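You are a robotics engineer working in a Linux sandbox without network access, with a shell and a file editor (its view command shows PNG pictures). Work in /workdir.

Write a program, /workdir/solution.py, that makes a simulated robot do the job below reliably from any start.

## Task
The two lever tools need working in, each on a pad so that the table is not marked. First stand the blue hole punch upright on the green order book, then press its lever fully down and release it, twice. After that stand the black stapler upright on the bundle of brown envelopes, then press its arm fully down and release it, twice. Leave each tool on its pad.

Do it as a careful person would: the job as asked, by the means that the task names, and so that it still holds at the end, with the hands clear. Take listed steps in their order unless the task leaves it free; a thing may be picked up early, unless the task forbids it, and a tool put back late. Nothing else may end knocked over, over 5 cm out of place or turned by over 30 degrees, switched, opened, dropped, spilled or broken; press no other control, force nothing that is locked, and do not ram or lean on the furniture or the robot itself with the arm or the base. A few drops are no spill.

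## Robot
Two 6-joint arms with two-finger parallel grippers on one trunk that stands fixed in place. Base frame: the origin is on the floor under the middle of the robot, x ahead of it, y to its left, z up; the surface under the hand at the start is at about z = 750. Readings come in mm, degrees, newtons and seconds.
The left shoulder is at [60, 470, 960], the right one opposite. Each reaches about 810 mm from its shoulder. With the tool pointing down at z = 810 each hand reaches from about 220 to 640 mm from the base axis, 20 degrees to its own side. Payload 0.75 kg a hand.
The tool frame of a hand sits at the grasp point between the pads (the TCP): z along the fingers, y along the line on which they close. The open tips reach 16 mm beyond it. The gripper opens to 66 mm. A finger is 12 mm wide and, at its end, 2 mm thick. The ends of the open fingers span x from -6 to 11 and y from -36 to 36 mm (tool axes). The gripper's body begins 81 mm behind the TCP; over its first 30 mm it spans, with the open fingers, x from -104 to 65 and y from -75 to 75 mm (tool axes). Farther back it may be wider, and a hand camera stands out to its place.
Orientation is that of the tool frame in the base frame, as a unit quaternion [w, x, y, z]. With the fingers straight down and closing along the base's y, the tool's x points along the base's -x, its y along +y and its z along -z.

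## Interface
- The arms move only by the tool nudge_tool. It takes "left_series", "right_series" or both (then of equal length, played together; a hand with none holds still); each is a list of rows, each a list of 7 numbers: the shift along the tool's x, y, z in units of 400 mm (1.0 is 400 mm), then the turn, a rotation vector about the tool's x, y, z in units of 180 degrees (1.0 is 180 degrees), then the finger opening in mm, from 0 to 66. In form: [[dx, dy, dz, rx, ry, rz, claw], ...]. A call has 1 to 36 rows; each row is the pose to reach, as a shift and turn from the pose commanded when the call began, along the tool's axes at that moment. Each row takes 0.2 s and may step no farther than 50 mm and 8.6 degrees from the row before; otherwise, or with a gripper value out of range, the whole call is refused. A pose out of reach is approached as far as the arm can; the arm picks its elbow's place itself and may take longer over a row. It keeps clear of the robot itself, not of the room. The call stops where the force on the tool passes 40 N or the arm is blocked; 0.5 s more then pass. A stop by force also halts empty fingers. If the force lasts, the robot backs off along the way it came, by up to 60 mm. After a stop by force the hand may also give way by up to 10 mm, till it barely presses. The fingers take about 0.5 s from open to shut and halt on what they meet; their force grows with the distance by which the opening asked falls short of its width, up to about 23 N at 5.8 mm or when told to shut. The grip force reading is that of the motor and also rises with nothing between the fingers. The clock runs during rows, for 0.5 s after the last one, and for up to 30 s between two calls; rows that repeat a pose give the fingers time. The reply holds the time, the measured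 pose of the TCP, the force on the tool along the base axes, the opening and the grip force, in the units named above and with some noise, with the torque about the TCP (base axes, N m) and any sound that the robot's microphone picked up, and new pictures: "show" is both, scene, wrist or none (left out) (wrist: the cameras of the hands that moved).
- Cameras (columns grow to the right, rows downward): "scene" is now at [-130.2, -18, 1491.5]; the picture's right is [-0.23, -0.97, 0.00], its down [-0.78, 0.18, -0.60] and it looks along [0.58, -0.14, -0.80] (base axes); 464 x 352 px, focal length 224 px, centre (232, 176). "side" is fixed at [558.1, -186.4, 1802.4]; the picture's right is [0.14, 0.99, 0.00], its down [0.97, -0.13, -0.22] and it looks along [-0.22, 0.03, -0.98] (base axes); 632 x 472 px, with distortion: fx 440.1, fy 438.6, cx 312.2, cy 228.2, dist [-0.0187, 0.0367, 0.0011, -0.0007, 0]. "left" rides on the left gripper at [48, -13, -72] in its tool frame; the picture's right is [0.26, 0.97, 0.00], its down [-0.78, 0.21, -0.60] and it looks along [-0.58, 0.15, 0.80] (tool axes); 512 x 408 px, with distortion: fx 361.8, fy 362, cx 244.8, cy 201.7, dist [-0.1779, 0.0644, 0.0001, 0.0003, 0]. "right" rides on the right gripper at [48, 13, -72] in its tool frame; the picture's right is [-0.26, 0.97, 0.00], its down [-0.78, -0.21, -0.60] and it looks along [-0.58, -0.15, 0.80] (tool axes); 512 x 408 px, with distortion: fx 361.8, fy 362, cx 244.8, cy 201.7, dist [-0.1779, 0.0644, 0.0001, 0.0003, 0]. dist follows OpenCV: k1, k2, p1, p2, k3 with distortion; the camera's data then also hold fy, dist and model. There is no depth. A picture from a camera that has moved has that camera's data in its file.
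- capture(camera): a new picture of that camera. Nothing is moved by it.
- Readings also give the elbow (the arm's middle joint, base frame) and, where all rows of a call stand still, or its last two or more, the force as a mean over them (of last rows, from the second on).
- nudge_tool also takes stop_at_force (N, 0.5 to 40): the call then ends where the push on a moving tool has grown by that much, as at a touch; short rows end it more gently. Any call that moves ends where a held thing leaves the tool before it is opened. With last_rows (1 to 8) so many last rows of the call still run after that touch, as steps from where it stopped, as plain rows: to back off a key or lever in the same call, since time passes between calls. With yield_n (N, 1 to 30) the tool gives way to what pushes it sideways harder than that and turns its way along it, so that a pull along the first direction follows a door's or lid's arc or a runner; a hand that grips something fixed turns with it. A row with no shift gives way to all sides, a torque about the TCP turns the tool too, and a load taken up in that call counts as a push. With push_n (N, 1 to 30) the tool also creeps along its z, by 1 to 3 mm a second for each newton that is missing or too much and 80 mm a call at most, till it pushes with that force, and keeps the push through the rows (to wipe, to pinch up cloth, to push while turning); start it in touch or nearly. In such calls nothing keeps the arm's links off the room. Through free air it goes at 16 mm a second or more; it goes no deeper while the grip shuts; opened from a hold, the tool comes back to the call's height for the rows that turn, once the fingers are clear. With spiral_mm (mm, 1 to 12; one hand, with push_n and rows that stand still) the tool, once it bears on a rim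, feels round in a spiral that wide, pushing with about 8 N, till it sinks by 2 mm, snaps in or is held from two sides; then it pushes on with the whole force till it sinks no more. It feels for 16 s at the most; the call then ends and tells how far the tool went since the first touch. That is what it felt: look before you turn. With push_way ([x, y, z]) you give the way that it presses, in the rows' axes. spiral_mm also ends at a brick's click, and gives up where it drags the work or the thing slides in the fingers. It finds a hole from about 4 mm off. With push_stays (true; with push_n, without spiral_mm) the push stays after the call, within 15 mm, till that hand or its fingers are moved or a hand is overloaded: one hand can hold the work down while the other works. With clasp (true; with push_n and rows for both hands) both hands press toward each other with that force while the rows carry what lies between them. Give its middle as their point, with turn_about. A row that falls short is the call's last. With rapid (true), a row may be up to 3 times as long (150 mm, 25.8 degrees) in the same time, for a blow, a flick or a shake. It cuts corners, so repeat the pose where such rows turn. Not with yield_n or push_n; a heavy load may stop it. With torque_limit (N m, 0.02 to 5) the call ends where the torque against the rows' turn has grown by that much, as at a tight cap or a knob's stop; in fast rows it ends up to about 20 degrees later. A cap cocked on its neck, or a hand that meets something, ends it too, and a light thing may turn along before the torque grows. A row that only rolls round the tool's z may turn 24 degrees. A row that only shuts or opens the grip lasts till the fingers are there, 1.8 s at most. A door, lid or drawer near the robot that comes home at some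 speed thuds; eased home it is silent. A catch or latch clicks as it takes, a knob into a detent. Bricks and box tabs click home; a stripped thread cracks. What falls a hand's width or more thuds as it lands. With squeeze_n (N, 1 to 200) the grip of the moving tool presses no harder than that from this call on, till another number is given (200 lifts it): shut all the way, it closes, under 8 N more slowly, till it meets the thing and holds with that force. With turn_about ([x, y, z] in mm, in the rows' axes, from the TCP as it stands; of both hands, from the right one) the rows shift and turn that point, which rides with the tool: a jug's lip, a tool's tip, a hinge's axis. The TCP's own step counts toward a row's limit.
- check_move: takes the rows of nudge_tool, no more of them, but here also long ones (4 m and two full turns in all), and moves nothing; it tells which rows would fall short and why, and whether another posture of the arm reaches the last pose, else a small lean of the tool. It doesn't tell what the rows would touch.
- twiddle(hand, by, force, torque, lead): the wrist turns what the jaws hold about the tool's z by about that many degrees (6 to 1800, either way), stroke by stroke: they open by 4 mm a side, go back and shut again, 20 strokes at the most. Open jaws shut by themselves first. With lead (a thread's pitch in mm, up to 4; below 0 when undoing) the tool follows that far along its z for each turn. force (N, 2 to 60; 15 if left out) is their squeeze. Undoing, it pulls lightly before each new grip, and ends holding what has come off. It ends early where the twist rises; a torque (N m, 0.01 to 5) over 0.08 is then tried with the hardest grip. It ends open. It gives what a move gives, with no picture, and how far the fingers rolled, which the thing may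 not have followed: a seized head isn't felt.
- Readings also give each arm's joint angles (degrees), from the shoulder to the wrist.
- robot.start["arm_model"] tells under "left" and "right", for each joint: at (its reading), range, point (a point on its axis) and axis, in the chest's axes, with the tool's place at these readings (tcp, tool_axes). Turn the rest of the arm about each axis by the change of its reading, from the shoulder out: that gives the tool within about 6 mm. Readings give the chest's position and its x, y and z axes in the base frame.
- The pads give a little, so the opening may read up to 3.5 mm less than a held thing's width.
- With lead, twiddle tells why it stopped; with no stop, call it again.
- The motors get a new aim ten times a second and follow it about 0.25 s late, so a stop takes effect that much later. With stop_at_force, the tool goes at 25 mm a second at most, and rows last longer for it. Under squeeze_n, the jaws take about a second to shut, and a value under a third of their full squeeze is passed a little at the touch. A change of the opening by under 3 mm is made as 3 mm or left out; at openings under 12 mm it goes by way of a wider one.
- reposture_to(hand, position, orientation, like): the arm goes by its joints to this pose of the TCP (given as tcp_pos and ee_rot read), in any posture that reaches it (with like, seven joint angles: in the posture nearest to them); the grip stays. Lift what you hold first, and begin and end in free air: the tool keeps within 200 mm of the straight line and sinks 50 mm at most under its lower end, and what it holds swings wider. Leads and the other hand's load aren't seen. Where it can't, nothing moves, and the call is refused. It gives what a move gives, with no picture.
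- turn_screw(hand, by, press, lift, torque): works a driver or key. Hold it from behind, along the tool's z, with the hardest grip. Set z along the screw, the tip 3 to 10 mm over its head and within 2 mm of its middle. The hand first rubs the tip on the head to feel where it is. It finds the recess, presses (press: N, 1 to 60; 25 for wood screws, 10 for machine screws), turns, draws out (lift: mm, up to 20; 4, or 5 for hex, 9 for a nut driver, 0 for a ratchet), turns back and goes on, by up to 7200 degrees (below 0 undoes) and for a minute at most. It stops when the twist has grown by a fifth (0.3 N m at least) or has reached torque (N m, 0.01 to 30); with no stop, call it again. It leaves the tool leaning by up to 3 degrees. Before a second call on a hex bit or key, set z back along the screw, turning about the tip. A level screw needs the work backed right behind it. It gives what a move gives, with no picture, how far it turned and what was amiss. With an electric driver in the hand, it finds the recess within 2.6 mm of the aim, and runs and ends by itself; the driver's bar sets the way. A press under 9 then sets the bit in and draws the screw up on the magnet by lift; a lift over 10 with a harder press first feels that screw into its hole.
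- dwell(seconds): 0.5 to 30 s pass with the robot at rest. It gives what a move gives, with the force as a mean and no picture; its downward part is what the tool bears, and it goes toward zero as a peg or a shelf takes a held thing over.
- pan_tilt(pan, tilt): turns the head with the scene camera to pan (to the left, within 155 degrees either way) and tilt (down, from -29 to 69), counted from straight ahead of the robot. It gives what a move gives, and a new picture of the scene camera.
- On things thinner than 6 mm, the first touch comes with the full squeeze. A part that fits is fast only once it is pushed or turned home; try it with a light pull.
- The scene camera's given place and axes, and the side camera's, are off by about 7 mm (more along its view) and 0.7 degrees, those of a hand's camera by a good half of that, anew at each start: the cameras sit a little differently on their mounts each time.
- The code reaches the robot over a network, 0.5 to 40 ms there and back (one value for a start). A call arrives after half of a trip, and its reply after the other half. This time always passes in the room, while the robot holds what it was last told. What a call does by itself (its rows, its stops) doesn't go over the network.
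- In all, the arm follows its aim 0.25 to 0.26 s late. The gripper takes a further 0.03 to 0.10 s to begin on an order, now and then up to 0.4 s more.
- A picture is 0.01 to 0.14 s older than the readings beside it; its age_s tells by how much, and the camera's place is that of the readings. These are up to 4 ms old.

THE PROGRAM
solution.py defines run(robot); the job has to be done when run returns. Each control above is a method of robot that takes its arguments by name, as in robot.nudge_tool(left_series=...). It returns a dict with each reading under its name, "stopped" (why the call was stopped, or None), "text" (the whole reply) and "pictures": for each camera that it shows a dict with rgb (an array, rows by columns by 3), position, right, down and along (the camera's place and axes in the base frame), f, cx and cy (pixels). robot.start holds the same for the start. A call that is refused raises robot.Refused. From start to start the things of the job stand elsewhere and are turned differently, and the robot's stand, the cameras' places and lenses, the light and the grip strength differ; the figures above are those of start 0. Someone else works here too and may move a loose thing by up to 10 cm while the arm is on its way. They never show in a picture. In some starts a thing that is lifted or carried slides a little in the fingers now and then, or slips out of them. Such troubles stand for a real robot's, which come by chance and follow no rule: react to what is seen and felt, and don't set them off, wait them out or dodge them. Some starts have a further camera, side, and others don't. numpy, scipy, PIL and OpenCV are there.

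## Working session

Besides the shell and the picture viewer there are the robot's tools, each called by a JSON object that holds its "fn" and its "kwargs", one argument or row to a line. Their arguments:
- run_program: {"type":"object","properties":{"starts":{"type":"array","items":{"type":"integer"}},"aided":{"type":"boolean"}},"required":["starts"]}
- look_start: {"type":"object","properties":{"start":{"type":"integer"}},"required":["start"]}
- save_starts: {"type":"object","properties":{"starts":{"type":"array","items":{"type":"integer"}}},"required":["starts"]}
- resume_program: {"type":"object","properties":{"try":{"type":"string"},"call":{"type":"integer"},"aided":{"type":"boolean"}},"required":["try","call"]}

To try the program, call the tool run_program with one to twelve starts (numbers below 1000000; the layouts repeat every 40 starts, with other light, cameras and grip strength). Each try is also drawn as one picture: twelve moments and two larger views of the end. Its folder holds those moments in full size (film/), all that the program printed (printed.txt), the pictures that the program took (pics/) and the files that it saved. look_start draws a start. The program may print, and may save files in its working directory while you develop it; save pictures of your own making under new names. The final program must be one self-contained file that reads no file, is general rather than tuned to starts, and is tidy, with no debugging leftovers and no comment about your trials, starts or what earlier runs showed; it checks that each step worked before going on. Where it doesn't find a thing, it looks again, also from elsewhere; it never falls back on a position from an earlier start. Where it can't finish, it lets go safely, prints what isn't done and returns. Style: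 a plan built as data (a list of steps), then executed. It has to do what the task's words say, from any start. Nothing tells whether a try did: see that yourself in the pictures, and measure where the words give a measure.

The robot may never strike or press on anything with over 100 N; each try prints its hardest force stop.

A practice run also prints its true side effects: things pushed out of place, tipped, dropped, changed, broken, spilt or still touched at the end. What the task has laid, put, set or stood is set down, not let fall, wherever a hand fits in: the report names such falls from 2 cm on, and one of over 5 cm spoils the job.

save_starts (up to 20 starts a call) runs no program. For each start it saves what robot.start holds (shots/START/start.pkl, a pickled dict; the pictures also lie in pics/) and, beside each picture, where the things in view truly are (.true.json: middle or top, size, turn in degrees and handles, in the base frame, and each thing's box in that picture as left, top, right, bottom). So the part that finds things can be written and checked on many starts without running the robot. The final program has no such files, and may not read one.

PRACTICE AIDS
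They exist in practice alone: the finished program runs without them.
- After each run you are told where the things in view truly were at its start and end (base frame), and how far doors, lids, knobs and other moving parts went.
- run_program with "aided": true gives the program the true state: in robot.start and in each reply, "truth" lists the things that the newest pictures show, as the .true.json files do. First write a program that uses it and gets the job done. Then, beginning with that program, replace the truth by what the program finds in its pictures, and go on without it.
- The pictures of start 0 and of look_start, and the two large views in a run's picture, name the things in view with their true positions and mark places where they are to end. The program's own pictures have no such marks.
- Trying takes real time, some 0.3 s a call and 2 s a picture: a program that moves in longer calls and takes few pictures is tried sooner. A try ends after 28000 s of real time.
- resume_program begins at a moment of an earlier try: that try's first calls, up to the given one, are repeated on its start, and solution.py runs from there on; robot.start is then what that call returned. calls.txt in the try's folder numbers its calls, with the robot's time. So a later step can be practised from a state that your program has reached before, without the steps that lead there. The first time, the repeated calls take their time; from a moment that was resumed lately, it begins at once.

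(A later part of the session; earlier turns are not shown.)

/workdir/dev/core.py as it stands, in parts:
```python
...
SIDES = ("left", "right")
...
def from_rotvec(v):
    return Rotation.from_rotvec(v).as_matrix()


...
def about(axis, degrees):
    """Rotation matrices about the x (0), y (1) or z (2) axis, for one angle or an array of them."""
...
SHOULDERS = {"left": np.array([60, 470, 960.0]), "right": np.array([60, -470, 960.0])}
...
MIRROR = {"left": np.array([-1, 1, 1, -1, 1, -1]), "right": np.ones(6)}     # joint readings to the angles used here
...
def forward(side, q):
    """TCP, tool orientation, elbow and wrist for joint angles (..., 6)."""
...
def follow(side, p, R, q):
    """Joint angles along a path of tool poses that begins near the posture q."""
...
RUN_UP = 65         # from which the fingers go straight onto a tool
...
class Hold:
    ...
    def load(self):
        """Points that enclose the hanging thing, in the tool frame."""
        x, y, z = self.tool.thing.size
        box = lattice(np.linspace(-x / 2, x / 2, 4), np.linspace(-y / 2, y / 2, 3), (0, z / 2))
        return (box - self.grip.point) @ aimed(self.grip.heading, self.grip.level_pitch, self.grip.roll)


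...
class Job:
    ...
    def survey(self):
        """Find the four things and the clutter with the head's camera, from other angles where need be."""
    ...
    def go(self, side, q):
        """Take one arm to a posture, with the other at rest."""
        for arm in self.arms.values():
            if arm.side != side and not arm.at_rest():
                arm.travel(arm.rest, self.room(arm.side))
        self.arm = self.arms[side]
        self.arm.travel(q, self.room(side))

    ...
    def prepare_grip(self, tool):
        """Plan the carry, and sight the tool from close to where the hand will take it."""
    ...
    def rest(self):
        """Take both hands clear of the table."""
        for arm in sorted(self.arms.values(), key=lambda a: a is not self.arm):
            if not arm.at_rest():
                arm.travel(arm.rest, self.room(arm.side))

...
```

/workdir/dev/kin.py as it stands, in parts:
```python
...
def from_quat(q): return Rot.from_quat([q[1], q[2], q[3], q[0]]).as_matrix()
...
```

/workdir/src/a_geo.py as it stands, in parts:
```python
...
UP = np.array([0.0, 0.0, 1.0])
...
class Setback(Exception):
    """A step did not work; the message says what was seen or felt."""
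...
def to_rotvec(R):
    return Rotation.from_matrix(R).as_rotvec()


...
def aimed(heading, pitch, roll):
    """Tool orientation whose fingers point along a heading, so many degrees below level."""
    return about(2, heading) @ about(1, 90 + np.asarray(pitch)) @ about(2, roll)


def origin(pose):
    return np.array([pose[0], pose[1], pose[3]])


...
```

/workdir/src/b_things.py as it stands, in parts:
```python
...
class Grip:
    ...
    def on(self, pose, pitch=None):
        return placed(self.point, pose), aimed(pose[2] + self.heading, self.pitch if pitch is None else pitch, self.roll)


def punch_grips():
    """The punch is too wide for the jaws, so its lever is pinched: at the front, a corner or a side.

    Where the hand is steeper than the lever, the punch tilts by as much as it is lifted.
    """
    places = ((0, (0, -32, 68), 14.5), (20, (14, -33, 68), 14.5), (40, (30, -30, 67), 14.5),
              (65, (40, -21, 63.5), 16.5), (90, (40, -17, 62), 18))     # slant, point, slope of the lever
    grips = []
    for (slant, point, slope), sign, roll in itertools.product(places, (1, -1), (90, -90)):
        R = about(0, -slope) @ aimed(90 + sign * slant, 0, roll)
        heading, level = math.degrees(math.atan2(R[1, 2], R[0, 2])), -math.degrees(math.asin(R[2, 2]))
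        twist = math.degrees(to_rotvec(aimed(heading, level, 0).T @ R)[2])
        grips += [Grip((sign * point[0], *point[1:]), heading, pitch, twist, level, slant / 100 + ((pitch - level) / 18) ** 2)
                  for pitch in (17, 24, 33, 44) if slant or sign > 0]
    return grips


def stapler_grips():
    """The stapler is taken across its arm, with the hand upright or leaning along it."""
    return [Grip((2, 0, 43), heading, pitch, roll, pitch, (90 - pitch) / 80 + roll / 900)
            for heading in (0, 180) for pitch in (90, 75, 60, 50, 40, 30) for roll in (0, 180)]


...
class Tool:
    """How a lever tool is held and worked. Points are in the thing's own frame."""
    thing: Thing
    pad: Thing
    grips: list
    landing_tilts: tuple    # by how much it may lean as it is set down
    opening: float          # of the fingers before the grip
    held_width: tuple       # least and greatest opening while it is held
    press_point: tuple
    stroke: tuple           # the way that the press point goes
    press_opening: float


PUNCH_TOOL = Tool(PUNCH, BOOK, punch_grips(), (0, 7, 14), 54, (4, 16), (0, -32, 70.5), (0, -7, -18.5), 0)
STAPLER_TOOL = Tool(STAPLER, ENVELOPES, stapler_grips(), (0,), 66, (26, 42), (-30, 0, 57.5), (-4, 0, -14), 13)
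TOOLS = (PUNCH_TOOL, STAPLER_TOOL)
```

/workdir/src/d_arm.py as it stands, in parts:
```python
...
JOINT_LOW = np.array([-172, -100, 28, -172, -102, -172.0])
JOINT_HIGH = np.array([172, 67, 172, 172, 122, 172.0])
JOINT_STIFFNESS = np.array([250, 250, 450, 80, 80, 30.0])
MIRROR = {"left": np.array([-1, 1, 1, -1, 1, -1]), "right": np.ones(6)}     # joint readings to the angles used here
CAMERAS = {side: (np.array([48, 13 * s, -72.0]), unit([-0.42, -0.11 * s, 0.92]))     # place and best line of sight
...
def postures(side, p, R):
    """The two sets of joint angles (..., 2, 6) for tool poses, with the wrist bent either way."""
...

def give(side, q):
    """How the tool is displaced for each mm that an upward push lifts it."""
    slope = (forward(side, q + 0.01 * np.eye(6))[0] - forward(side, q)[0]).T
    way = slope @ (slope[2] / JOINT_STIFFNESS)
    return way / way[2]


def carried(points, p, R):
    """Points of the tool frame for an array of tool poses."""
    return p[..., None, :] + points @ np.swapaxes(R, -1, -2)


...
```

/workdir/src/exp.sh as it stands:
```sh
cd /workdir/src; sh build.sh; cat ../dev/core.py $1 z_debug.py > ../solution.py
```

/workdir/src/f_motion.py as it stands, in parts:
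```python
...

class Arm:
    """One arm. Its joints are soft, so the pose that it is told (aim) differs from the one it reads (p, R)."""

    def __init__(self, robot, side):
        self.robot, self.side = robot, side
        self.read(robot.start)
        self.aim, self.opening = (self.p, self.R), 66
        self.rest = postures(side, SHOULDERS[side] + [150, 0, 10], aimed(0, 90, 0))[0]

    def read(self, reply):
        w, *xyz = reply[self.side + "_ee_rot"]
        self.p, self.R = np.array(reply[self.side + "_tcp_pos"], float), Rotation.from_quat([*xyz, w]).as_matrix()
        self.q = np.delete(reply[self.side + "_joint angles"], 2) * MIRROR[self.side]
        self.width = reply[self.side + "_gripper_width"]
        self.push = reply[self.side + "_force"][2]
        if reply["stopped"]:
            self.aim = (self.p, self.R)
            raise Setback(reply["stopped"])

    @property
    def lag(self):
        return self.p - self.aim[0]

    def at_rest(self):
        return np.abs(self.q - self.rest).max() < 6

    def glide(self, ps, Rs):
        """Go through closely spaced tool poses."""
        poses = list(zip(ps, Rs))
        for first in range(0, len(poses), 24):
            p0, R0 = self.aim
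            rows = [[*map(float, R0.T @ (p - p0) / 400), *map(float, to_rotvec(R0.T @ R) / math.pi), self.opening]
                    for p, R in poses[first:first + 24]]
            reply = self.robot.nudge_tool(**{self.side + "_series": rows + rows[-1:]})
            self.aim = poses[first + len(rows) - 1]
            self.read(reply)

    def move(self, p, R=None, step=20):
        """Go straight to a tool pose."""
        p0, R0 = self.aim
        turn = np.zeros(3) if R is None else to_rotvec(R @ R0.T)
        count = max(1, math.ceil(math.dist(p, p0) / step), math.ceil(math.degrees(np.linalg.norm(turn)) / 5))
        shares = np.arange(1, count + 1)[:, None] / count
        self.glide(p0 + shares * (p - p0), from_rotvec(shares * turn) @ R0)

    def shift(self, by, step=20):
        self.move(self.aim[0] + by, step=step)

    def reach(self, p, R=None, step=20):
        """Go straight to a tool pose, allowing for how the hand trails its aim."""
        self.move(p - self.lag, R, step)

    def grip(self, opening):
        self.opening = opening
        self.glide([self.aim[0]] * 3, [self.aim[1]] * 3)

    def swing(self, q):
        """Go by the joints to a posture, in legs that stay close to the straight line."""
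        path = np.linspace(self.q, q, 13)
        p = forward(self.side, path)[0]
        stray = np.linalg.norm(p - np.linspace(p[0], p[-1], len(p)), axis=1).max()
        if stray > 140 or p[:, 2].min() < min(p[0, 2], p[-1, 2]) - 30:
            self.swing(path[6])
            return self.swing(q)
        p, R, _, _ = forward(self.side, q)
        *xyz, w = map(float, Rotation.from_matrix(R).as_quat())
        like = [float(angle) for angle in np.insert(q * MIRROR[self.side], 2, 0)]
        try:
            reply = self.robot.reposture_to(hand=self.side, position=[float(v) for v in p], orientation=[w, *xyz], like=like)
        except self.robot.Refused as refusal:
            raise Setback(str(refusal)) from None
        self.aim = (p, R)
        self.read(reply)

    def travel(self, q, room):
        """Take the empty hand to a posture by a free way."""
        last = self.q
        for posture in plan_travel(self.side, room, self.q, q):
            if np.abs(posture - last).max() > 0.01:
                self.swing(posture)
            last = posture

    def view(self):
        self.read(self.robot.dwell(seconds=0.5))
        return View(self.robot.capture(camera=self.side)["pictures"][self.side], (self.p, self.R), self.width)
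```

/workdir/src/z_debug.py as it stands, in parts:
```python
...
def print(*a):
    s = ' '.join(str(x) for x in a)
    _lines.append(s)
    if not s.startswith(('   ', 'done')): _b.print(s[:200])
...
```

View /workdir/dev/m1.png

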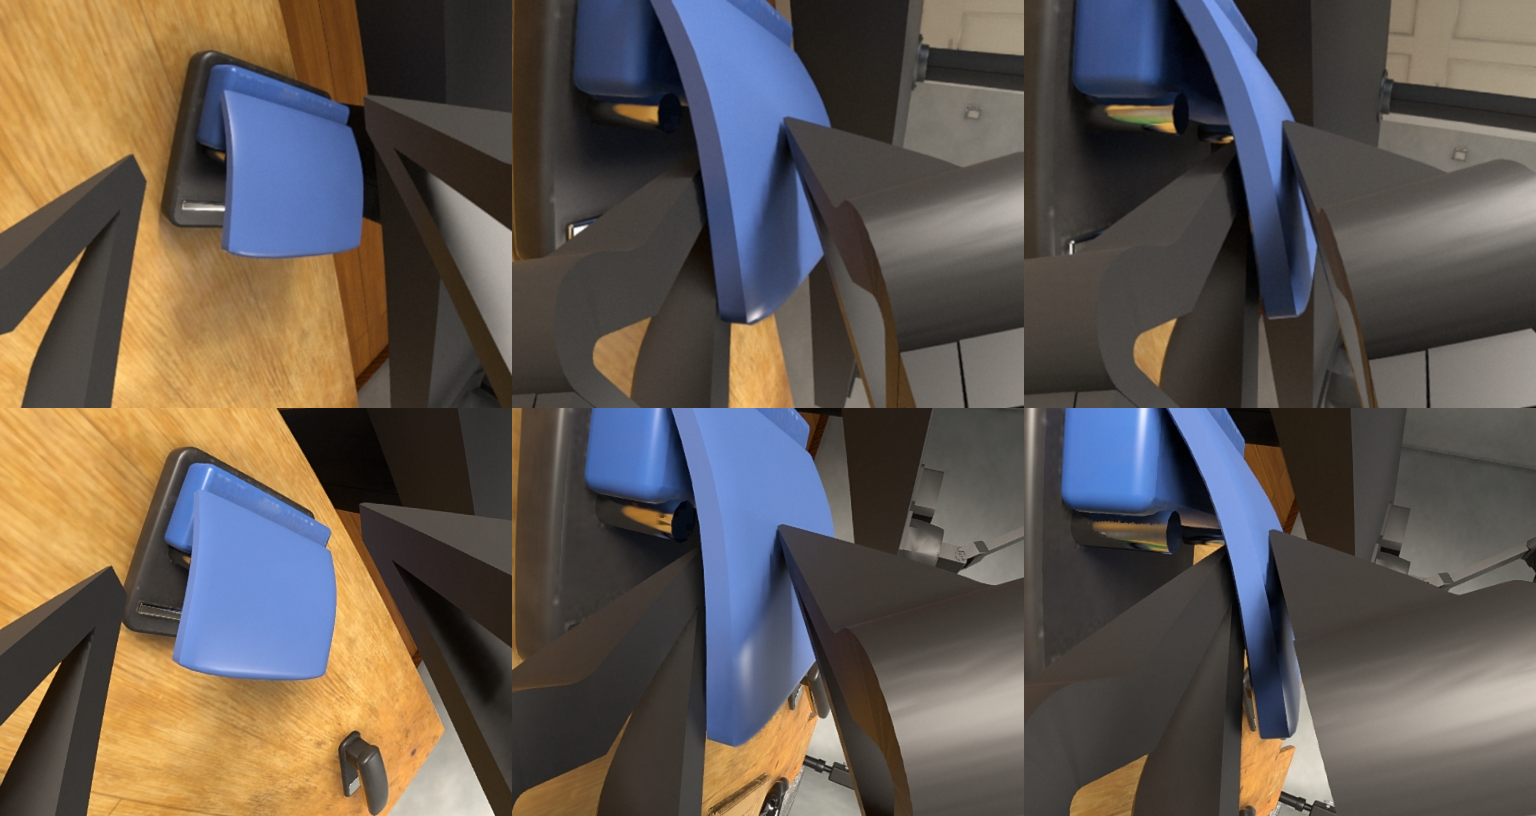

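```bash
cd /workdir/dev; cat > lagfit.py <<'EOF'
import pickle,glob,sys
from core import *
np.set_printoptions(suppress=True,precision=2,linewidth=200)
def records(path):
    L=pickle.load(open(path,'rb')); st=L[0][2]; aim={}; out=[]; qprev={}
    def pose(r,s):
        w,*v=r[s+'_ee_rot']; return np.array(r[s+'_tcp_pos']),Rotation.from_quat([*v,w]).as_matrix()
    def Q(r,s): return np.delete(r[s+'_joint angles'],2)*MIRROR[s]
    for s in SIDES: aim[s]=pose(st,s); qprev[s]=Q(st,s)
    for i,(n,kw,r) in enumerate(L[1:],1):
        if isinstance(r,str) or n not in('nudge_tool','reposture_to'): continue
        s=kw.get('hand') or [k for k in kw if k.endswith('series')][0][:-7]
        p0,R0=aim[s]
        if n=='reposture_to':
            w,*v=kw['orientation']; aim[s]=(np.array(kw['position']),Rotation.from_quat([*v,w]).as_matrix()); ps=[p0,aim[s][0]]; Rs=[R0,aim[s][1]]
            qc=np.array([follow(s,p0[None],R0[None],qprev[s])[0],follow(s,aim[s][0][None],aim[s][1][None],Q(r,s))[0]]); op=None
        else:
            rows=np.array(kw[s+'_series']); ps=np.vstack([p0,p0+rows[:,:3]@R0.T*400]); Rs=np.concatenate([R0[None],R0@from_rotvec(rows[:,3:6]*np.pi)])
            aim[s]=(ps[-1],Rs[-1]); qc=follow(s,ps,Rs,qprev[s]); op=rows[-1,6]
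        q=Q(r,s); out.append(dict(i=i,n=n,side=s,qc=qc,q=q,q0=qprev[s],op=op,w=r[s+'_gripper_width'],p=pose(r,s)[0],aim=aim[s][0],F=r[s+'_force'],stop=r['stopped']))
        qprev[s]=q
        if r['stopped']: aim[s]=pose(r,s)
    return out
if __name__=='__main__':
    for r in records(sys.argv[1])[int(sys.argv[2]):int(sys.argv[3])]:
        print(r['i'],r['n'][:4],r['side'][0],len(r['qc']),r['op'],r['w'],'dq',(r['qc'][-1]-r['qc'][0]).round(0),'err',r['q']-r['qc'][-1],(r['p']-r['aim']).round())
EOF
python lagfit.py ../runs/008_start5/log.pkl 0 42
```

```text
1 repo r 2 None 66.0 dq [-14. -42.  37.   0. -17. -14.] err [ 0.3   0.46 -0.24  0.    0.28  0.2 ] [-0.  0. -0.]
2 repo r 2 None 66.0 dq [ 0. 22.  0.  0. -0.  0.] err [ 0.3  -0.24  0.06 -0.2   0.08  0.1 ] [-1.  0.  0.]
3 repo l 2 None 66.0 dq [ 32. -52.  57.  -0. -16.  32.] err [-0.35  2.08 -0.57  0.15  0.74 -0.4 ] [ 3. -4. -9.]
4 repo l 2 None 66.0 dq [ 32. -53.  57.   0. -16.  32.] err [-0.7   0.66 -0.24  0.4   0.38 -0.5 ] [-0. -0. -1.]
5 repo l 2 None 66.0 dq [ 0. 22.  0.  0. -0.  0.] err [-0.   -0.54 -0.04 -0.    0.28  0.2 ] [-1.  0.  1.]
7 repo r 2 None 66.0 dq [  0. -22.   0.  -0.   0.   0.] err [ 0.4  0.8  0.  -0.2  0.1  0.4] [ 1.  0. -2.]
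8 repo r 2 None 66.0 dq [ -8.  33.  -5. -72. -75.  65.] err [ 0.37 -0.02  0.79  1.02  0.71 -1.14] [-3.  0. -7.]
9 repo r 2 None 66.0 dq [ -9.  33.  -5. -72. -75.  64.] err [ 0.25  0.17  0.38  0.03  0.21 -0.18] [-2.  2. -2.]
12 repo r 2 None 66.0 dq [-10.  23.  -7.  16. -10. -15.] err [ 0.28  0.13  0.44 -0.52  0.4   0.23] [-4.  2. -2.]
13 nudg r 5 54.0 54.0 dq [ 4.  2.  2.  4.  4. -2.] err [-0.1   0.01 -0.04 -0.33  0.26  0.35] [-0. -1. -1.]
14 nudg r 6 54.0 54.0 dq [ 5.  2.  3.  6.  4. -4.] err [-0.15 -0.02 -0.09 -0.38  0.17  0.35] [-0. -2. -1.]
15 nudg r 5 0.0 11.7 dq [0. 0. 0. 0. 0. 0.] err [-0.05  0.28  0.01  0.42 -0.83 -0.35] [-0.  1.  2.]
16 nudg r 8 0.0 9.0 dq [ -0. -14.   1.  -3.  -6.  11.] err [ 0.12  1.79  0.1  -0.27  0.82 -0.13] [ -2.   0. -10.]
17 nudg r 26 0.0 9.0 dq [ 45.  18. -16. 149.  32. -43.] err [-0.29  0.76  0.83 -0.36  0.42  0.29] [ -5.  -5. -13.]
18 nudg r 4 0.0 9.0 dq [  3.   4.  -8.  15.  -0. -10.] err [-0.2   0.7   0.96 -0.21  0.82  0.51] [ -6.  -3. -14.]
20 nudg r 3 0.0 9.0 dq [ 0.  1. -2.  0.  1. -1.] err [-0.22  0.71  1.   -0.29  0.48  0.6 ] [ -6.  -4. -13.]
21 nudg r 3 0.0 9.0 dq [ 0.  1. -0. -0. -0.  0.] err [-0.29  0.79  0.94 -0.21  0.71  0.39] [ -5.  -4. -14.]
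22 nudg r 3 0.0 9.0 dq [ 0.  0. -0. -0. -0.  0.] err [-0.19  0.62  0.66  0.    0.66  0.27] [ -4.  -3. -12.]
23 nudg r 3 0.0 9.0 dq [ 0.  0. -0. -0. -0.  0.] err [-0.19  0.46  0.59  0.11  0.61  0.36] [ -3.  -3. -10.]
24 nudg r 3 0.0 9.0 dq [ 0.  0. -0. -0. -0.  0.] err [-0.19  0.28  0.72  0.11  0.46  0.45] [-4. -3. -8.]
25 nudg r 5 54.0 54.3 dq [0. 0. 0. 0. 0. 0.] err [-0.09  0.38  0.32  0.51  0.36 -0.15] [-3. -3. -7.]
26 nudg r 7 54.0 54.3 dq [ 5. -9. 14.  3. -6.  2.] err [-0.33  2.21 -0.28  0.15  0.69 -0.23] [ -2.  -4. -21.]
27 repo r 2 None 54.3 dq [ -1. -31.   7.  40.  25.  45.] err [ 0.19  2.05 -0.04 -0.92 -0.36  0.57] [  0.   1. -14.]
28 nudg r 5 66.0 66.0 dq [0. 0. 0. 0. 0. 0.] err [-0.01  1.85  0.06  0.18  0.24 -0.03] [ -0.  -0. -15.]
31 repo r 2 None 66.0 dq [  2.  13.  -9. -87.  37. -86.] err [-0.13  0.27  0.64  0.51  0.03 -0.44] [-3. -4. -7.]
32 repo r 2 None 66.0 dq [  1.   6.  -4. -43.  18. -43.] err [-0.08  0.27  0.79 -0.14 -0.12  0.66] [-4. -3. -6.]
33 repo r 2 None 66.0 dq [  1.   5.  -5. -44.  18. -43.] err [-0.16  0.34  0.59  0.52 -0.35  0.22] [-3. -3. -8.]
36 repo r 2 None 66.0 dq [ -3.   6.  14. -47.   9. -51.] err [ 0.28  0.24 -0.29  0.76 -0.53  0.16] [-1.  1. -3.]
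37 nudg r 5 54.0 54.0 dq [-3.  4. -6. -2. -3. -1.] err [0.22 0.36 0.66 0.14 0.23 0.26] [-5. -1. -6.]
38 nudg r 6 54.0 54.0 dq [-2.  5. -8. -1. -3. -2.] err [0.17 0.47 0.32 0.16 0.   0.11] [-3.  0. -7.]
39 nudg r 5 0.0 9.1 dq [0. 0. 0. 0. 0. 0.] err [ 0.17  0.77  0.32  0.16 -0.1   0.21] [-4. -0. -9.]
40 nudg r 6 0.0 9.1 dq [ 0. -7.  2.  3. -3. -4.] err [ 0.    3.38  0.04 -0.06 -0.17  0.43] [ -6.  -3. -34.]
41 nudg r 3 0.0 9.1 dq [ 0. -2.  0.  1. -1. -2.] err [ 0.    3.28  0.09  0.07 -0.28  0.34] [ -5.  -3. -34.]
42 nudg r 6 0.0 9.1 dq [-5. -4.  2. -3. -9. -1.] err [0.26 3.36 0.08 0.15 0.06 0.21] [ -6.  -0. -34.]
44 nudg r 6 0.0 9.1 dq [-0.  6. -2. -5.  3.  5.] err [ 0.24  0.77  1.04  0.09 -0.42  0.07] [ -8.  -1. -15.]
45 nudg r 3 0.0 9.1 dq [-0.  1. -1. -0.  0.  0.] err [ 0.11  0.66  1.07  0.05 -0.46  0.03] [ -7.  -2. -13.]
46 nudg r 3 0.0 9.1 dq [ 0.  0. -0. -0.  0.  0.] err [ 0.11  0.61  1.03  0.27 -0.58 -0.07] [ -7.  -2. -13.]
47 nudg r 3 0.0 9.1 dq [ 0.  0. -0. -0.  0.  0.] err [ 0.11  0.55  1.    0.19 -0.69  0.04] [ -7.  -2. -14.]
48 nudg r 3 0.0 9.1 dq [ 0.  0. -0. -0.  0.  0.] err [ 0.11  0.49  0.87  0.19 -0.51  0.16] [ -6.  -2. -11.]
49 nudg r 3 0.0 9.1 dq [ 0.  0. -0. -0.  0.  0.] err [ 0.11  0.43  0.54  0.29 -0.52  0.28] [-5. -1. -9.]
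50 nudg r 3 0.0 9.1 dq [ 0.  0. -0. -0.  0.  0.] err [ 0.11  0.27  0.62  0.38 -0.33  0.32] [-4. -1. -7.]
51 nudg r 5 54.0 54.0 dq [0. 0. 0. 0. 0. 0.] err [ 0.11  0.37  0.32  0.78 -0.43 -0.28] [-4. -2. -8.]
```

```bash
cd /workdir/dev; cat > lag2.py <<'EOF'
from lagfit import *
def arms(side,q):
    p,R,el,wr=forward(side,q); rad=about(2,q[...,0])[...,0]
    d=lambda a,b:((a-b)*rad).sum(-1)/1000
    S=SHOULDERS[side]
    return d(el,S),d(wr,el),d(p,wr)
rows=[]
for s in (0,1,2,4,5,6,7,8,9,10,11):
    rec=records(f'../runs/008_start{s}/log.pkl')
    for r in rec:
        d=r['qc'][-1]-r['qc'][max(0,len(r['qc'])-6)]
        if r['stop'] or (r['op'] is not None and len(r['qc'])<5): continue
        load=0
        if r['op']==0 and 7<r['w']<12: load=1
        if r['op']==0 and r['w']>25: load=2
        rows.append((s,r['side']=='left',load,r['n']=='nudge_tool',*d,*(r['q']-r['qc'][-1]),*arms(r['side'],r['q'])))
A=np.array(rows,float)
import matplotlib; matplotlib.use('Agg'); import matplotlib.pyplot as P
f,ax=P.subplots(2,2,figsize=(14,10))
for c,j in enumerate((1,2)):
    tq=A[:,16]*1.0*(j==1)+0.6*A[:,17]+0.25*A[:,18]
    for ld,mk in ((0,'.'),(1,'s'),(2,'^')):
        for sg,col in ((1,'b'),(-1,'r')):
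            m=(A[:,2]==ld)&(A[:,4+j]*sg>3)
            ax[0,c].plot(tq[m],A[m,10+j],col+mk,ms=4)
    m=(A[:,2]==0)&(np.abs(A[:,4+j])>3)
    ax[1,c].scatter(tq[m],A[m,10+j],c=A[m,0]*2+A[m,1],cmap='tab20',s=8)
    ax[0,c].grid(); ax[1,c].grid()
P.tight_layout(); P.savefig('m1.png',dpi=75)
EOF
python lag2.py
```

```text
Traceback (most recent call last):
  File "/workdir/dev/lag2.py", line 18, in <module>
    import matplotlib; matplotlib.use('Agg'); import matplotlib.pyplot as P
    ^^^^^^^^^^^^^^^^^
ModuleNotFoundError: No module named 'matplotlib'
```

```bash
cd /workdir/dev; sed -i '/^import matplotlib/,$d' lag2.py; cat >> lag2.py <<'EOF'
if __name__=='__main__':
  for j in range(6):
    m=np.abs(A[:,4+j])>3; B=A[m]; sg=np.sign(B[:,4+j]); y=B[:,10+j]
    if j in(1,2):
        e,f,h=B[:,16]*(j==1),B[:,17],B[:,18]; L=e+f+h
        G=np.c_[np.ones(len(B)),e,f,h,L*(B[:,2]==1),L*(B[:,2]==2)]
    else: G=np.ones((len(B),1))
    X=np.c_[G,-sg[:,None]*G]
    w=np.ones(len(y))
    for _ in range(5):
        c=np.linalg.lstsq(X*w[:,None],y*w,rcond=None)[0]; r=y-X@c; w=1/np.sqrt(1+(r/0.3)**2)
    print('joint',j+1,len(y),'coef',c,'sd',r.std().round(2),'mad',np.median(np.abs(r)).round(2))
    if j in(1,2):
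        for s in np.unique(B[:,0]):
            o=''
            for l in (0,1):
                k=(B[:,0]==s)&(B[:,1]==l)
                if k.sum()>5:
                    Z=np.c_[(G@c[:6])[k],(-sg*(G@c[6:]))[k]]; cc=np.linalg.lstsq(Z,y[k],rcond=None)[0]
                    o+=f' side{l} n{k.sum()} scale {cc} sd {(y[k]-Z@cc).std():.2f} (was {r[k].std():.2f})'
            print('   start',int(s),o)
        print('  loaded resid',np.c_[sg,y,r][B[:,2]>0].T.round(1)[:,:40])
EOF
python lag2.py
```

```text
joint 1 332 coef [-0.01  0.16] sd 0.19 mad 0.06
joint 2 586 coef [0.19 3.44 2.03 1.04 0.96 0.62 0.42 1.6  1.69 0.25 0.38 0.24] sd 0.16 mad 0.09
   start 0  side0 n45 scale [1.   1.08] sd 0.16 (was 0.19)
   start 1  side0 n25 scale [1.02 1.07] sd 0.10 (was 0.13) side1 n20 scale [0.99 1.06] sd 0.16 (was 0.17)
   start 2  side0 n27 scale [0.98 0.98] sd 0.08 (was 0.08) side1 n31 scale [0.97 0.94] sd 0.18 (was 0.19)
   start 4  side0 n24 scale [0.97 1.  ] sd 0.17 (was 0.17) side1 n28 scale [1.02 0.98] sd 0.10 (was 0.11)
   start 5  side0 n44 scale [0.98 0.91] sd 0.17 (was 0.19)
   start 6  side0 n23 scale [1.05 0.99] sd 0.09 (was 0.10) side1 n23 scale [1. 1.] sd 0.10 (was 0.10)
   start 7  side0 n23 scale [1.   0.99] sd 0.12 (was 0.12) side1 n23 scale [0.98 1.01] sd 0.13 (was 0.13)
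   start 8  side0 n16 scale [0.96 1.02] sd 0.14 (was 0.15) side1 n22 scale [0.93 1.01] sd 0.23 (was 0.25)
   start 9  side0 n50 scale [1.01 1.01] sd 0.11 (was 0.11) side1 n14 scale [1.   0.98] sd 0.12 (was 0.12)
   start 10  side0 n88 scale [1.04 0.98] sd 0.19 (was 0.19) side1 n21 scale [1.   1.01] sd 0.12 (was 0.12)
   start 11  side0 n19 scale [0.97 1.05] sd 0.11 (was 0.12) side1 n14 scale [1.07 1.1 ] sd 0.13 (was 0.17)
  loaded resid [[-1.   1.  -1.   1.  -1.  -1.   1.  -1.   1.   1.  -1.   1.  -1.   1.  -1.   1.  -1.   1.   1.  -1.   1.   1.  -1.   1.  -1.   1.  -1.  -1.   1.  -1.   1.  -1.  -1.   1.  -1.   1.  -1.   1.   1.
  -1. ]
 [ 2.3  0.2  3.   0.2  3.2  3.9  0.9  3.2  0.5  0.3  2.3  0.8  3.7  0.7  2.2  0.5  3.7  1.   1.   2.3  0.8  0.   3.5  0.5  2.5  0.8  3.7  3.5  0.7  1.8  0.8  3.4  3.4  0.8  2.6  1.   2.1  0.8  0.8
   2.8]
 [ 0.1 -0.4  0.1 -0.6  0.1  0.2  0.1 -0.1 -0.1 -0.4 -0.2 -0.   0.  -0.1 -0.2 -0.2 -0.1  0.3  0.2 -0.2  0.1 -0.7 -0.1 -0.2 -0.1  0.2  0.1  0.   0.2 -0.4  0.1  0.   0.1  0.1 -0.1  0.2  0.1  0.2  0.2
  -0.2]]
joint 3 417 coef [-0.02 -0.    0.97  0.2   0.8   0.51  0.4  -0.    0.39 -0.15 -0.18  0.09] sd 0.23 mad 0.13
   start 0  side0 n33 scale [1.22 1.13] sd 0.24 (was 0.26)
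   start 1  side0 n21 scale [0.74 0.87] sd 0.17 (was 0.19) side1 n11 scale [1.09 0.88] sd 0.16 (was 0.17)
   start 2  side0 n23 scale [1.05 0.88] sd 0.14 (was 0.15) side1 n22 scale [1.3 0.9] sd 0.29 (was 0.30)
   start 4  side0 n18 scale [0.86 1.15] sd 0.29 (was 0.30) side1 n16 scale [0.79 1.13] sd 0.20 (was 0.21)
   start 5  side0 n30 scale [0.95 0.83] sd 0.13 (was 0.16)
   start 6  side0 n14 scale [1.04 0.98] sd 0.19 (was 0.19) side1 n20 scale [0.97 1.07] sd 0.18 (was 0.18)
   start 7  side0 n23 scale [1.1  0.97] sd 0.18 (was 0.19) side1 n17 scale [1.1  0.88] sd 0.21 (was 0.22)
   start 8  side0 n15 scale [1.31 0.95] sd 0.30 (was 0.30) side1 n13 scale [1.38 1.12] sd 0.18 (was 0.20)
   start 9  side0 n34 scale [0.92 1.02] sd 0.19 (was 0.19) side1 n6 scale [1.45 1.23] sd 0.08 (was 0.15)
   start 10  side0 n63 scale [1.15 1.17] sd 0.26 (was 0.27) side1 n14 scale [0.86 1.16] sd 0.22 (was 0.23)
   start 11  side0 n10 scale [1.26 0.94] sd 0.12 (was 0.13) side1 n10 scale [0.68 0.83] sd 0.20 (was 0.23)
  loaded resid [[-1.  -1.  -1.   1.   1.  -1.  -1.   1.  -1.  -1.   1.  -1.  -1.  -1.  -1.   1.  -1.  -1.  -1.  -1.  -1.   1.   1.   1.  -1.   1.   1.  -1.  -1.  -1.  -1.  -1.  -1. ]
 [ 1.2  1.8  0.6 -0.3 -0.   1.2  1.   0.2  0.8  1.7  0.1  0.5  0.7  0.5  0.8 -0.4  0.8  0.8  0.6  0.8  0.9  0.4  0.2 -0.2  1.4 -0.2  0.2  1.2  1.3  0.9  0.8  1.2  0.8]
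 [ 0.4  0.7 -0.3 -0.3 -0.1  0.3  0.1  0.1 -0.1  0.7  0.1 -0.5 -0.1 -0.3 -0.2 -0.3  0.  -0.2 -0.2  0.  -0.1  0.5  0.1 -0.2  0.4 -0.1  0.2  0.2  0.4 -0.1 -0.2  0.3 -0.2]]
joint 4 338 coef [0.02 0.29] sd 0.65 mad 0.2
joint 5 439 coef [0.06 0.31] sd 0.27 mad 0.16
joint 6 378 coef [0.03 0.26] sd 0.62 mad 0.18
```

```bash
cd /workdir/dev; cat > lag3.py <<'EOF'
from lagfit import *
from scipy.optimize import least_squares
def levers(side,q):
    def z(q):
        p,_,e,w=forward(side,q); return np.stack([e[...,2],w[...,2],p[...,2]],-1)
    return (z(q[...,None,:])-z(q[...,None,:]+0.01*np.eye(6)))/math.radians(0.01)/1000
D=[];E=[];LV=[];LD=[]
for s in (0,1,2,4,5,6,7,8,9,10,11):
    for r in records(f'../runs/008_start{s}/log.pkl'):
        d=r['qc'][-1]-r['qc'][max(0,len(r['qc'])-6)]
        if r['stop'] or (r['op'] is not None and len(r['qc'])<5) or abs(r['q'][4])<20: continue
        load=0
        if r['op']==0 and 7<r['w']<12: load=1
        if r['op']==0 and r['w']>25: load=2
        D.append(d);E.append(r['q']-r['qc'][-1]);LV.append(levers(r['side'],r['q']));LD.append(load)
D,E,LV,LD=map(np.array,(D,E,LV,LD)); M=np.abs(D)>3
def model(x):
    W=np.r_[x[0:3]]; soft=np.r_[1,1,x[3],x[4],x[4],0]; c0=x[5:11]; mu=np.r_[0,x[11],x[12],x[13],x[13],0]; ld=np.r_[0,x[14],x[15]][LD]
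    sag=(LV@W+LV[...,2]*ld[:,None])*soft
    sag[:,1]+=x[16]
    return sag-np.sign(D)*(c0+mu*np.abs(sag))
x=least_squares(lambda x:((model(x)-E)*M).ravel(),np.r_[1.4,1,1,.5,1,.2,.4,.4,.3,.3,.3,.5,.4,.3,1,.6,0],loss='soft_l1',f_scale=.2).x
print(x); r=model(x)-E
for j in range(6): print(j+1,r[M[:,j],j].std().round(2),np.median(np.abs(r[M[:,j],j])).round(2),[ (r[M[:,j]&(LD==l),j].mean().round(2),r[M[:,j]&(LD==l),j].std().round(2)) for l in (1,2)])
EOF
python lag3.py
```

```text
[ 1.43  1.2   0.85  0.45  2.15  0.16  0.55  0.43  0.27  0.29  0.25  0.43  0.26 -0.05  0.93  0.61  0.2 ]
1 0.19 0.06 [(np.float64(-0.0), np.float64(0.08)), (np.float64(-0.06), np.float64(0.04))]
2 0.17 0.1 [(np.float64(0.02), np.float64(0.21)), (np.float64(0.01), np.float64(0.18))]
3 0.23 0.13 [(np.float64(-0.08), np.float64(0.24)), (np.float64(-0.1), np.float64(0.32))]
4 0.27 0.14 [(np.float64(-0.05), np.float64(0.29)), (np.float64(0.29), np.float64(0.38))]
5 0.21 0.13 [(np.float64(-0.07), np.float64(0.2)), (np.float64(-0.08), np.float64(0.23))]
6 0.31 0.18 [(np.float64(-0.11), np.float64(0.21)), (np.float64(-0.22), np.float64(0.31))]
```

```bash
cd /workdir; python - <<'EOF'
s=open('src/d_arm.py').read()
s=s.replace('''JOINT_STIFFNESS = np.array([250, 250, 450, 80, 80, 30.0])
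''','''JOINT_SOFTNESS = np.array([1, 1, 0.45, 2.15, 2.15, 0])          # against the shoulder's
JOINT_FRICTION = np.array([0.16, 0.55, 0.43, 0.27, 0.29, 0.25])     # degrees by which a joint trails its aim
JOINT_DRAG = np.array([0, 0.43, 0.26, 0, 0, 0])                 # and further, for each degree that it sags
ARM_WEIGHT = np.array([1.43, 1.2, 0.85])    # at elbow, wrist and TCP, as degrees of sag for each metre of lever
''')
a=s.index('def give'); b=s.index('def carried')
s=s[:a]+'''def slopes(side, q):
    """How elbow, wrist and TCP move for each degree of each joint: (3 points, 6 joints, xyz)."""
    def points(angles):
        p, _, elbow, wrist = forward(side, angles)
        return np.stack([elbow, wrist, p])

    return (points(q + 0.01 * np.eye(6)) - points(q[None])) / 0.01


def trailing(side, q, way, weight):
    """By how much the joints fall short of their aim under the weight and against friction, when going this way."""
    levers = -np.degrees(slopes(side, q)[..., 2]) / 1000
    sag = (ARM_WEIGHT + [0, 0, weight]) @ levers * JOINT_SOFTNESS + [0, 0.2, 0, 0, 0, 0]
    return way * (JOINT_FRICTION + JOINT_DRAG * np.abs(sag)) - sag


def give(side, q):
    """How the tool is displaced for each mm that an upward push lifts it."""
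    slope = slopes(side, q)[2]
    way = (slope[:, 2] * JOINT_SOFTNESS) @ slope
    return way / way[2]


'''+s[b:]
open('src/d_arm.py','w').write(s)
s=open('src/f_motion.py').read()
a=s.index('class Arm'); b=s.index('    def travel')
s=s[:a]+'''class Arm:
    """One arm. Its joints are soft, so the pose that it is told (aim) leads the one that is wanted (goal)."""

    def __init__(self, robot, side):
        self.robot, self.side = robot, side
        self.opening, self.weight = 66, 0.0
        self.way = np.zeros(6)          # that each joint last went, -1 to 1
        self.read(robot.start)
        self.aim, self.goal = (self.p, self.R), self.q
        self.rest = postures(side, SHOULDERS[side] + [150, 0, 10], aimed(0, 90, 0))[0]

    def read(self, reply):
        w, *xyz = reply[self.side + "_ee_rot"]
        self.p, self.R = np.array(reply[self.side + "_tcp_pos"], float), Rotation.from_quat([*xyz, w]).as_matrix()
        self.q = np.delete(reply[self.side + "_joint angles"], 2) * MIRROR[self.side]
        self.width = reply[self.side + "_gripper_width"]
        self.push = reply[self.side + "_force"][2]
        if reply["stopped"]:
            self.aim, self.goal = (self.p, self.R), self.q
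            raise Setback(reply["stopped"])

    def call(self, control, **arguments):
        try:
            return getattr(self.robot, control)(**arguments)
        except self.robot.Refused as refusal:
            self.goal = self.q
            raise Setback(str(refusal)) from None

    @property
    def target(self):
        return forward(self.side, self.goal)[0]

    @property
    def miss(self):
        return self.p - self.target

    def at_rest(self):
        return np.abs(self.q - self.rest).max() < 6

    def lead(self, q):
        """Make a posture the goal; gives the angles that the joints have to be told for it."""
        self.way = np.clip(self.way + (q - self.goal) / 0.1, -1, 1)
        self.goal = q
        return q + trailing(self.side, q, self.way, self.weight)

    def glide(self, ps, Rs, openings=None):
        """Go through closely spaced tool poses."""
        path = follow(self.side, np.array(ps), np.array(Rs), self.goal)
        aims = [(*self.aim, self.opening)]
        for q, opening in zip(path, [self.opening] * len(path) if openings is None else openings):
            p, R, _, _ = forward(self.side, self.lead(q))
            aims += [(*pose, opening) for pose in zip(*straight(*aims[-1][:2], p, R, 32, 6.5))]
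        for first in range(1, len(aims), 30):
            p0, R0 = self.aim
            part = aims[first:first + 30]
            rows = [[*map(float, R0.T @ (p - p0) / 400), *map(float, to_rotvec(R0.T @ R) / math.pi), float(opening)]
                    for p, R, opening in part]
            reply = self.call("nudge_tool", **{self.side + "_series": rows + rows[-1:]})
            self.aim, self.opening = part[-1][:2], part[-1][2]
            self.read(reply)

    def move(self, p, R=None, step=20):
        """Go straight to a tool pose."""
        p0, R0, _, _ = forward(self.side, self.goal)
        self.glide(*straight(p0, R0, p, R0 if R is None else R, step, 5))

    def shift(self, by, step=20):
        self.move(self.target + by, step=step)

    def grip(self, opening):
        p, R, _, _ = forward(self.side, self.goal)
        self.glide([p] * 3, [R] * 3, [opening] * 3)

    def swing(self, q):
        """Go by the joints to a posture, in legs that stay close to the straight line."""
        path = np.linspace(self.q, q, 13)
        p = forward(self.side, path)[0]
        stray = np.linalg.norm(p - np.linspace(p[0], p[-1], len(p)), axis=1).max()
        if stray > 140 or p[:, 2].min() < min(p[0, 2], p[-1, 2]) - 30:
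            self.swing(path[6])
            return self.swing(q)
        told = np.clip(self.lead(q), JOINT_LOW - 1, JOINT_HIGH + 1)
        p, R, _, _ = forward(self.side, told)
        *xyz, w = map(float, Rotation.from_matrix(R).as_quat())
        reply = self.call("reposture_to", hand=self.side, position=[float(v) for v in p], orientation=[w, *xyz],
                          like=[float(angle) for angle in np.insert(told * MIRROR[self.side], 2, 0)])
        self.aim = (p, R)
        self.read(reply)

'''+s[b:]
open('src/f_motion.py','w').write(s)
s=open('src/a_geo.py').read()
s=s.replace('''def origin(pose):''','''def straight(p0, R0, p1, R1, step, turn_step):
    """Evenly spaced poses after one pose up to another, no farther apart than the steps."""
    turn = to_rotvec(R1 @ R0.T)
    count = max(1, math.ceil(math.dist(p0, p1) / step), math.ceil(math.degrees(np.linalg.norm(turn)) / turn_step))
    shares = np.arange(1, count + 1)[:, None] / count
    return p0 + shares * (p1 - p0), from_rotvec(shares * turn) @ R0


def origin(pose):''')
open('src/a_geo.py','w').write(s)
s=open('src/b_things.py').read()
s=s.replace('''    grips: list
''','''    weight: float           # in the measure of ARM_WEIGHT
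    grips: list
''').replace('BOOK, punch_grips()','BOOK, 0.93, punch_grips()').replace('ENVELOPES, stapler_grips()','ENVELOPES, 0.61, stapler_grips()')
open('src/b_things.py','w').write(s)
EOF
cat > src/x_exp.py <<'EOF'

def take(job, carry):
    hold, tool = carry.hold, carry.hold.tool
    p, R = hold.grip.on(job.poses[tool.thing])
    way = p - np.outer((0, RUN_UP / 2, RUN_UP), R[:, 2])
    job.go(hold.side, follow(hold.side, way, np.array([R] * 3), carry.q)[-1])
    arm = job.arm
    print('   pre', arm.miss.round(1))
    arm.grip(tool.opening)
    job.robot.capture(camera=arm.side)
    arm.move(p, R, step=12)
    print('   at', arm.miss.round(1))
    arm.grip(0)
    print('   closed', arm.width, arm.miss.round(1))
    job.robot.capture(camera=arm.side)
    arm.weight = tool.weight
def wander(job, tool):
    carry = job.prepare_grip(tool)
    take(job, carry)
    arm = job.arm
    lift = 20 * UP * (tool is STAPLER_TOOL)
    arm.move(carry.p[0] + lift, step=10)
    print('   lifted', arm.width, arm.miss.round(1))
    job.robot.capture(camera=arm.side)
    n = len(carry.p); cuts = np.linspace(0, n, 4).astype(int)
    for back in (0, 1, 0):
        P, R = (carry.p[::-1], carry.R[::-1]) if back else (carry.p, carry.R)
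        for a, b in zip(cuts, cuts[1:]):
            arm.glide(P[a:b] + lift, R[a:b])
            print('   leg', arm.width, arm.miss.round(1))
            job.robot.capture(camera=arm.side)
    for k in range(int((22 + lift[2] + 10) / 4)):
        arm.shift(-4 * UP); print('      down', arm.miss.round(1), arm.push)
    arm.weight = 0
    job.poses[tool.thing] = carry.goal
    arm.grip(tool.opening); arm.move(arm.p - RUN_UP * arm.R[:, 2], step=14)
def recover(job):
    job.robot.capture(camera=job.arm.side); job.robot.capture(camera='scene')
    job.arm.weight = 0; job.arm.grip(66); job.arm.move(job.arm.p - RUN_UP * job.arm.R[:, 2] + 20 * UP)
def run(robot):
    job = Job(robot); job.survey()
    for tool in (STAPLER_TOOL, PUNCH_TOOL):
        try: wander(job, tool)
        except Setback as e:
            print('setback', tool.thing.name, str(e)[:70]); recover(job)
    job.rest(); robot.capture(camera='scene')
EOF
python - <<'EOF'
s=open('/workdir/src/b_things.py').read()
s=s.replace("for pitch in (17, 24, 33, 44) if","for pitch in (17, 24, 33, 44, 54, 64) if").replace("slant / 100 + ((pitch - level) / 18) ** 2","slant / 50 + (pitch - level) / 25")
open('/workdir/src/b_things.py','w').write(s)
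EOF
sh src/exp.sh x_exp.py
```

```text
(no output)
```

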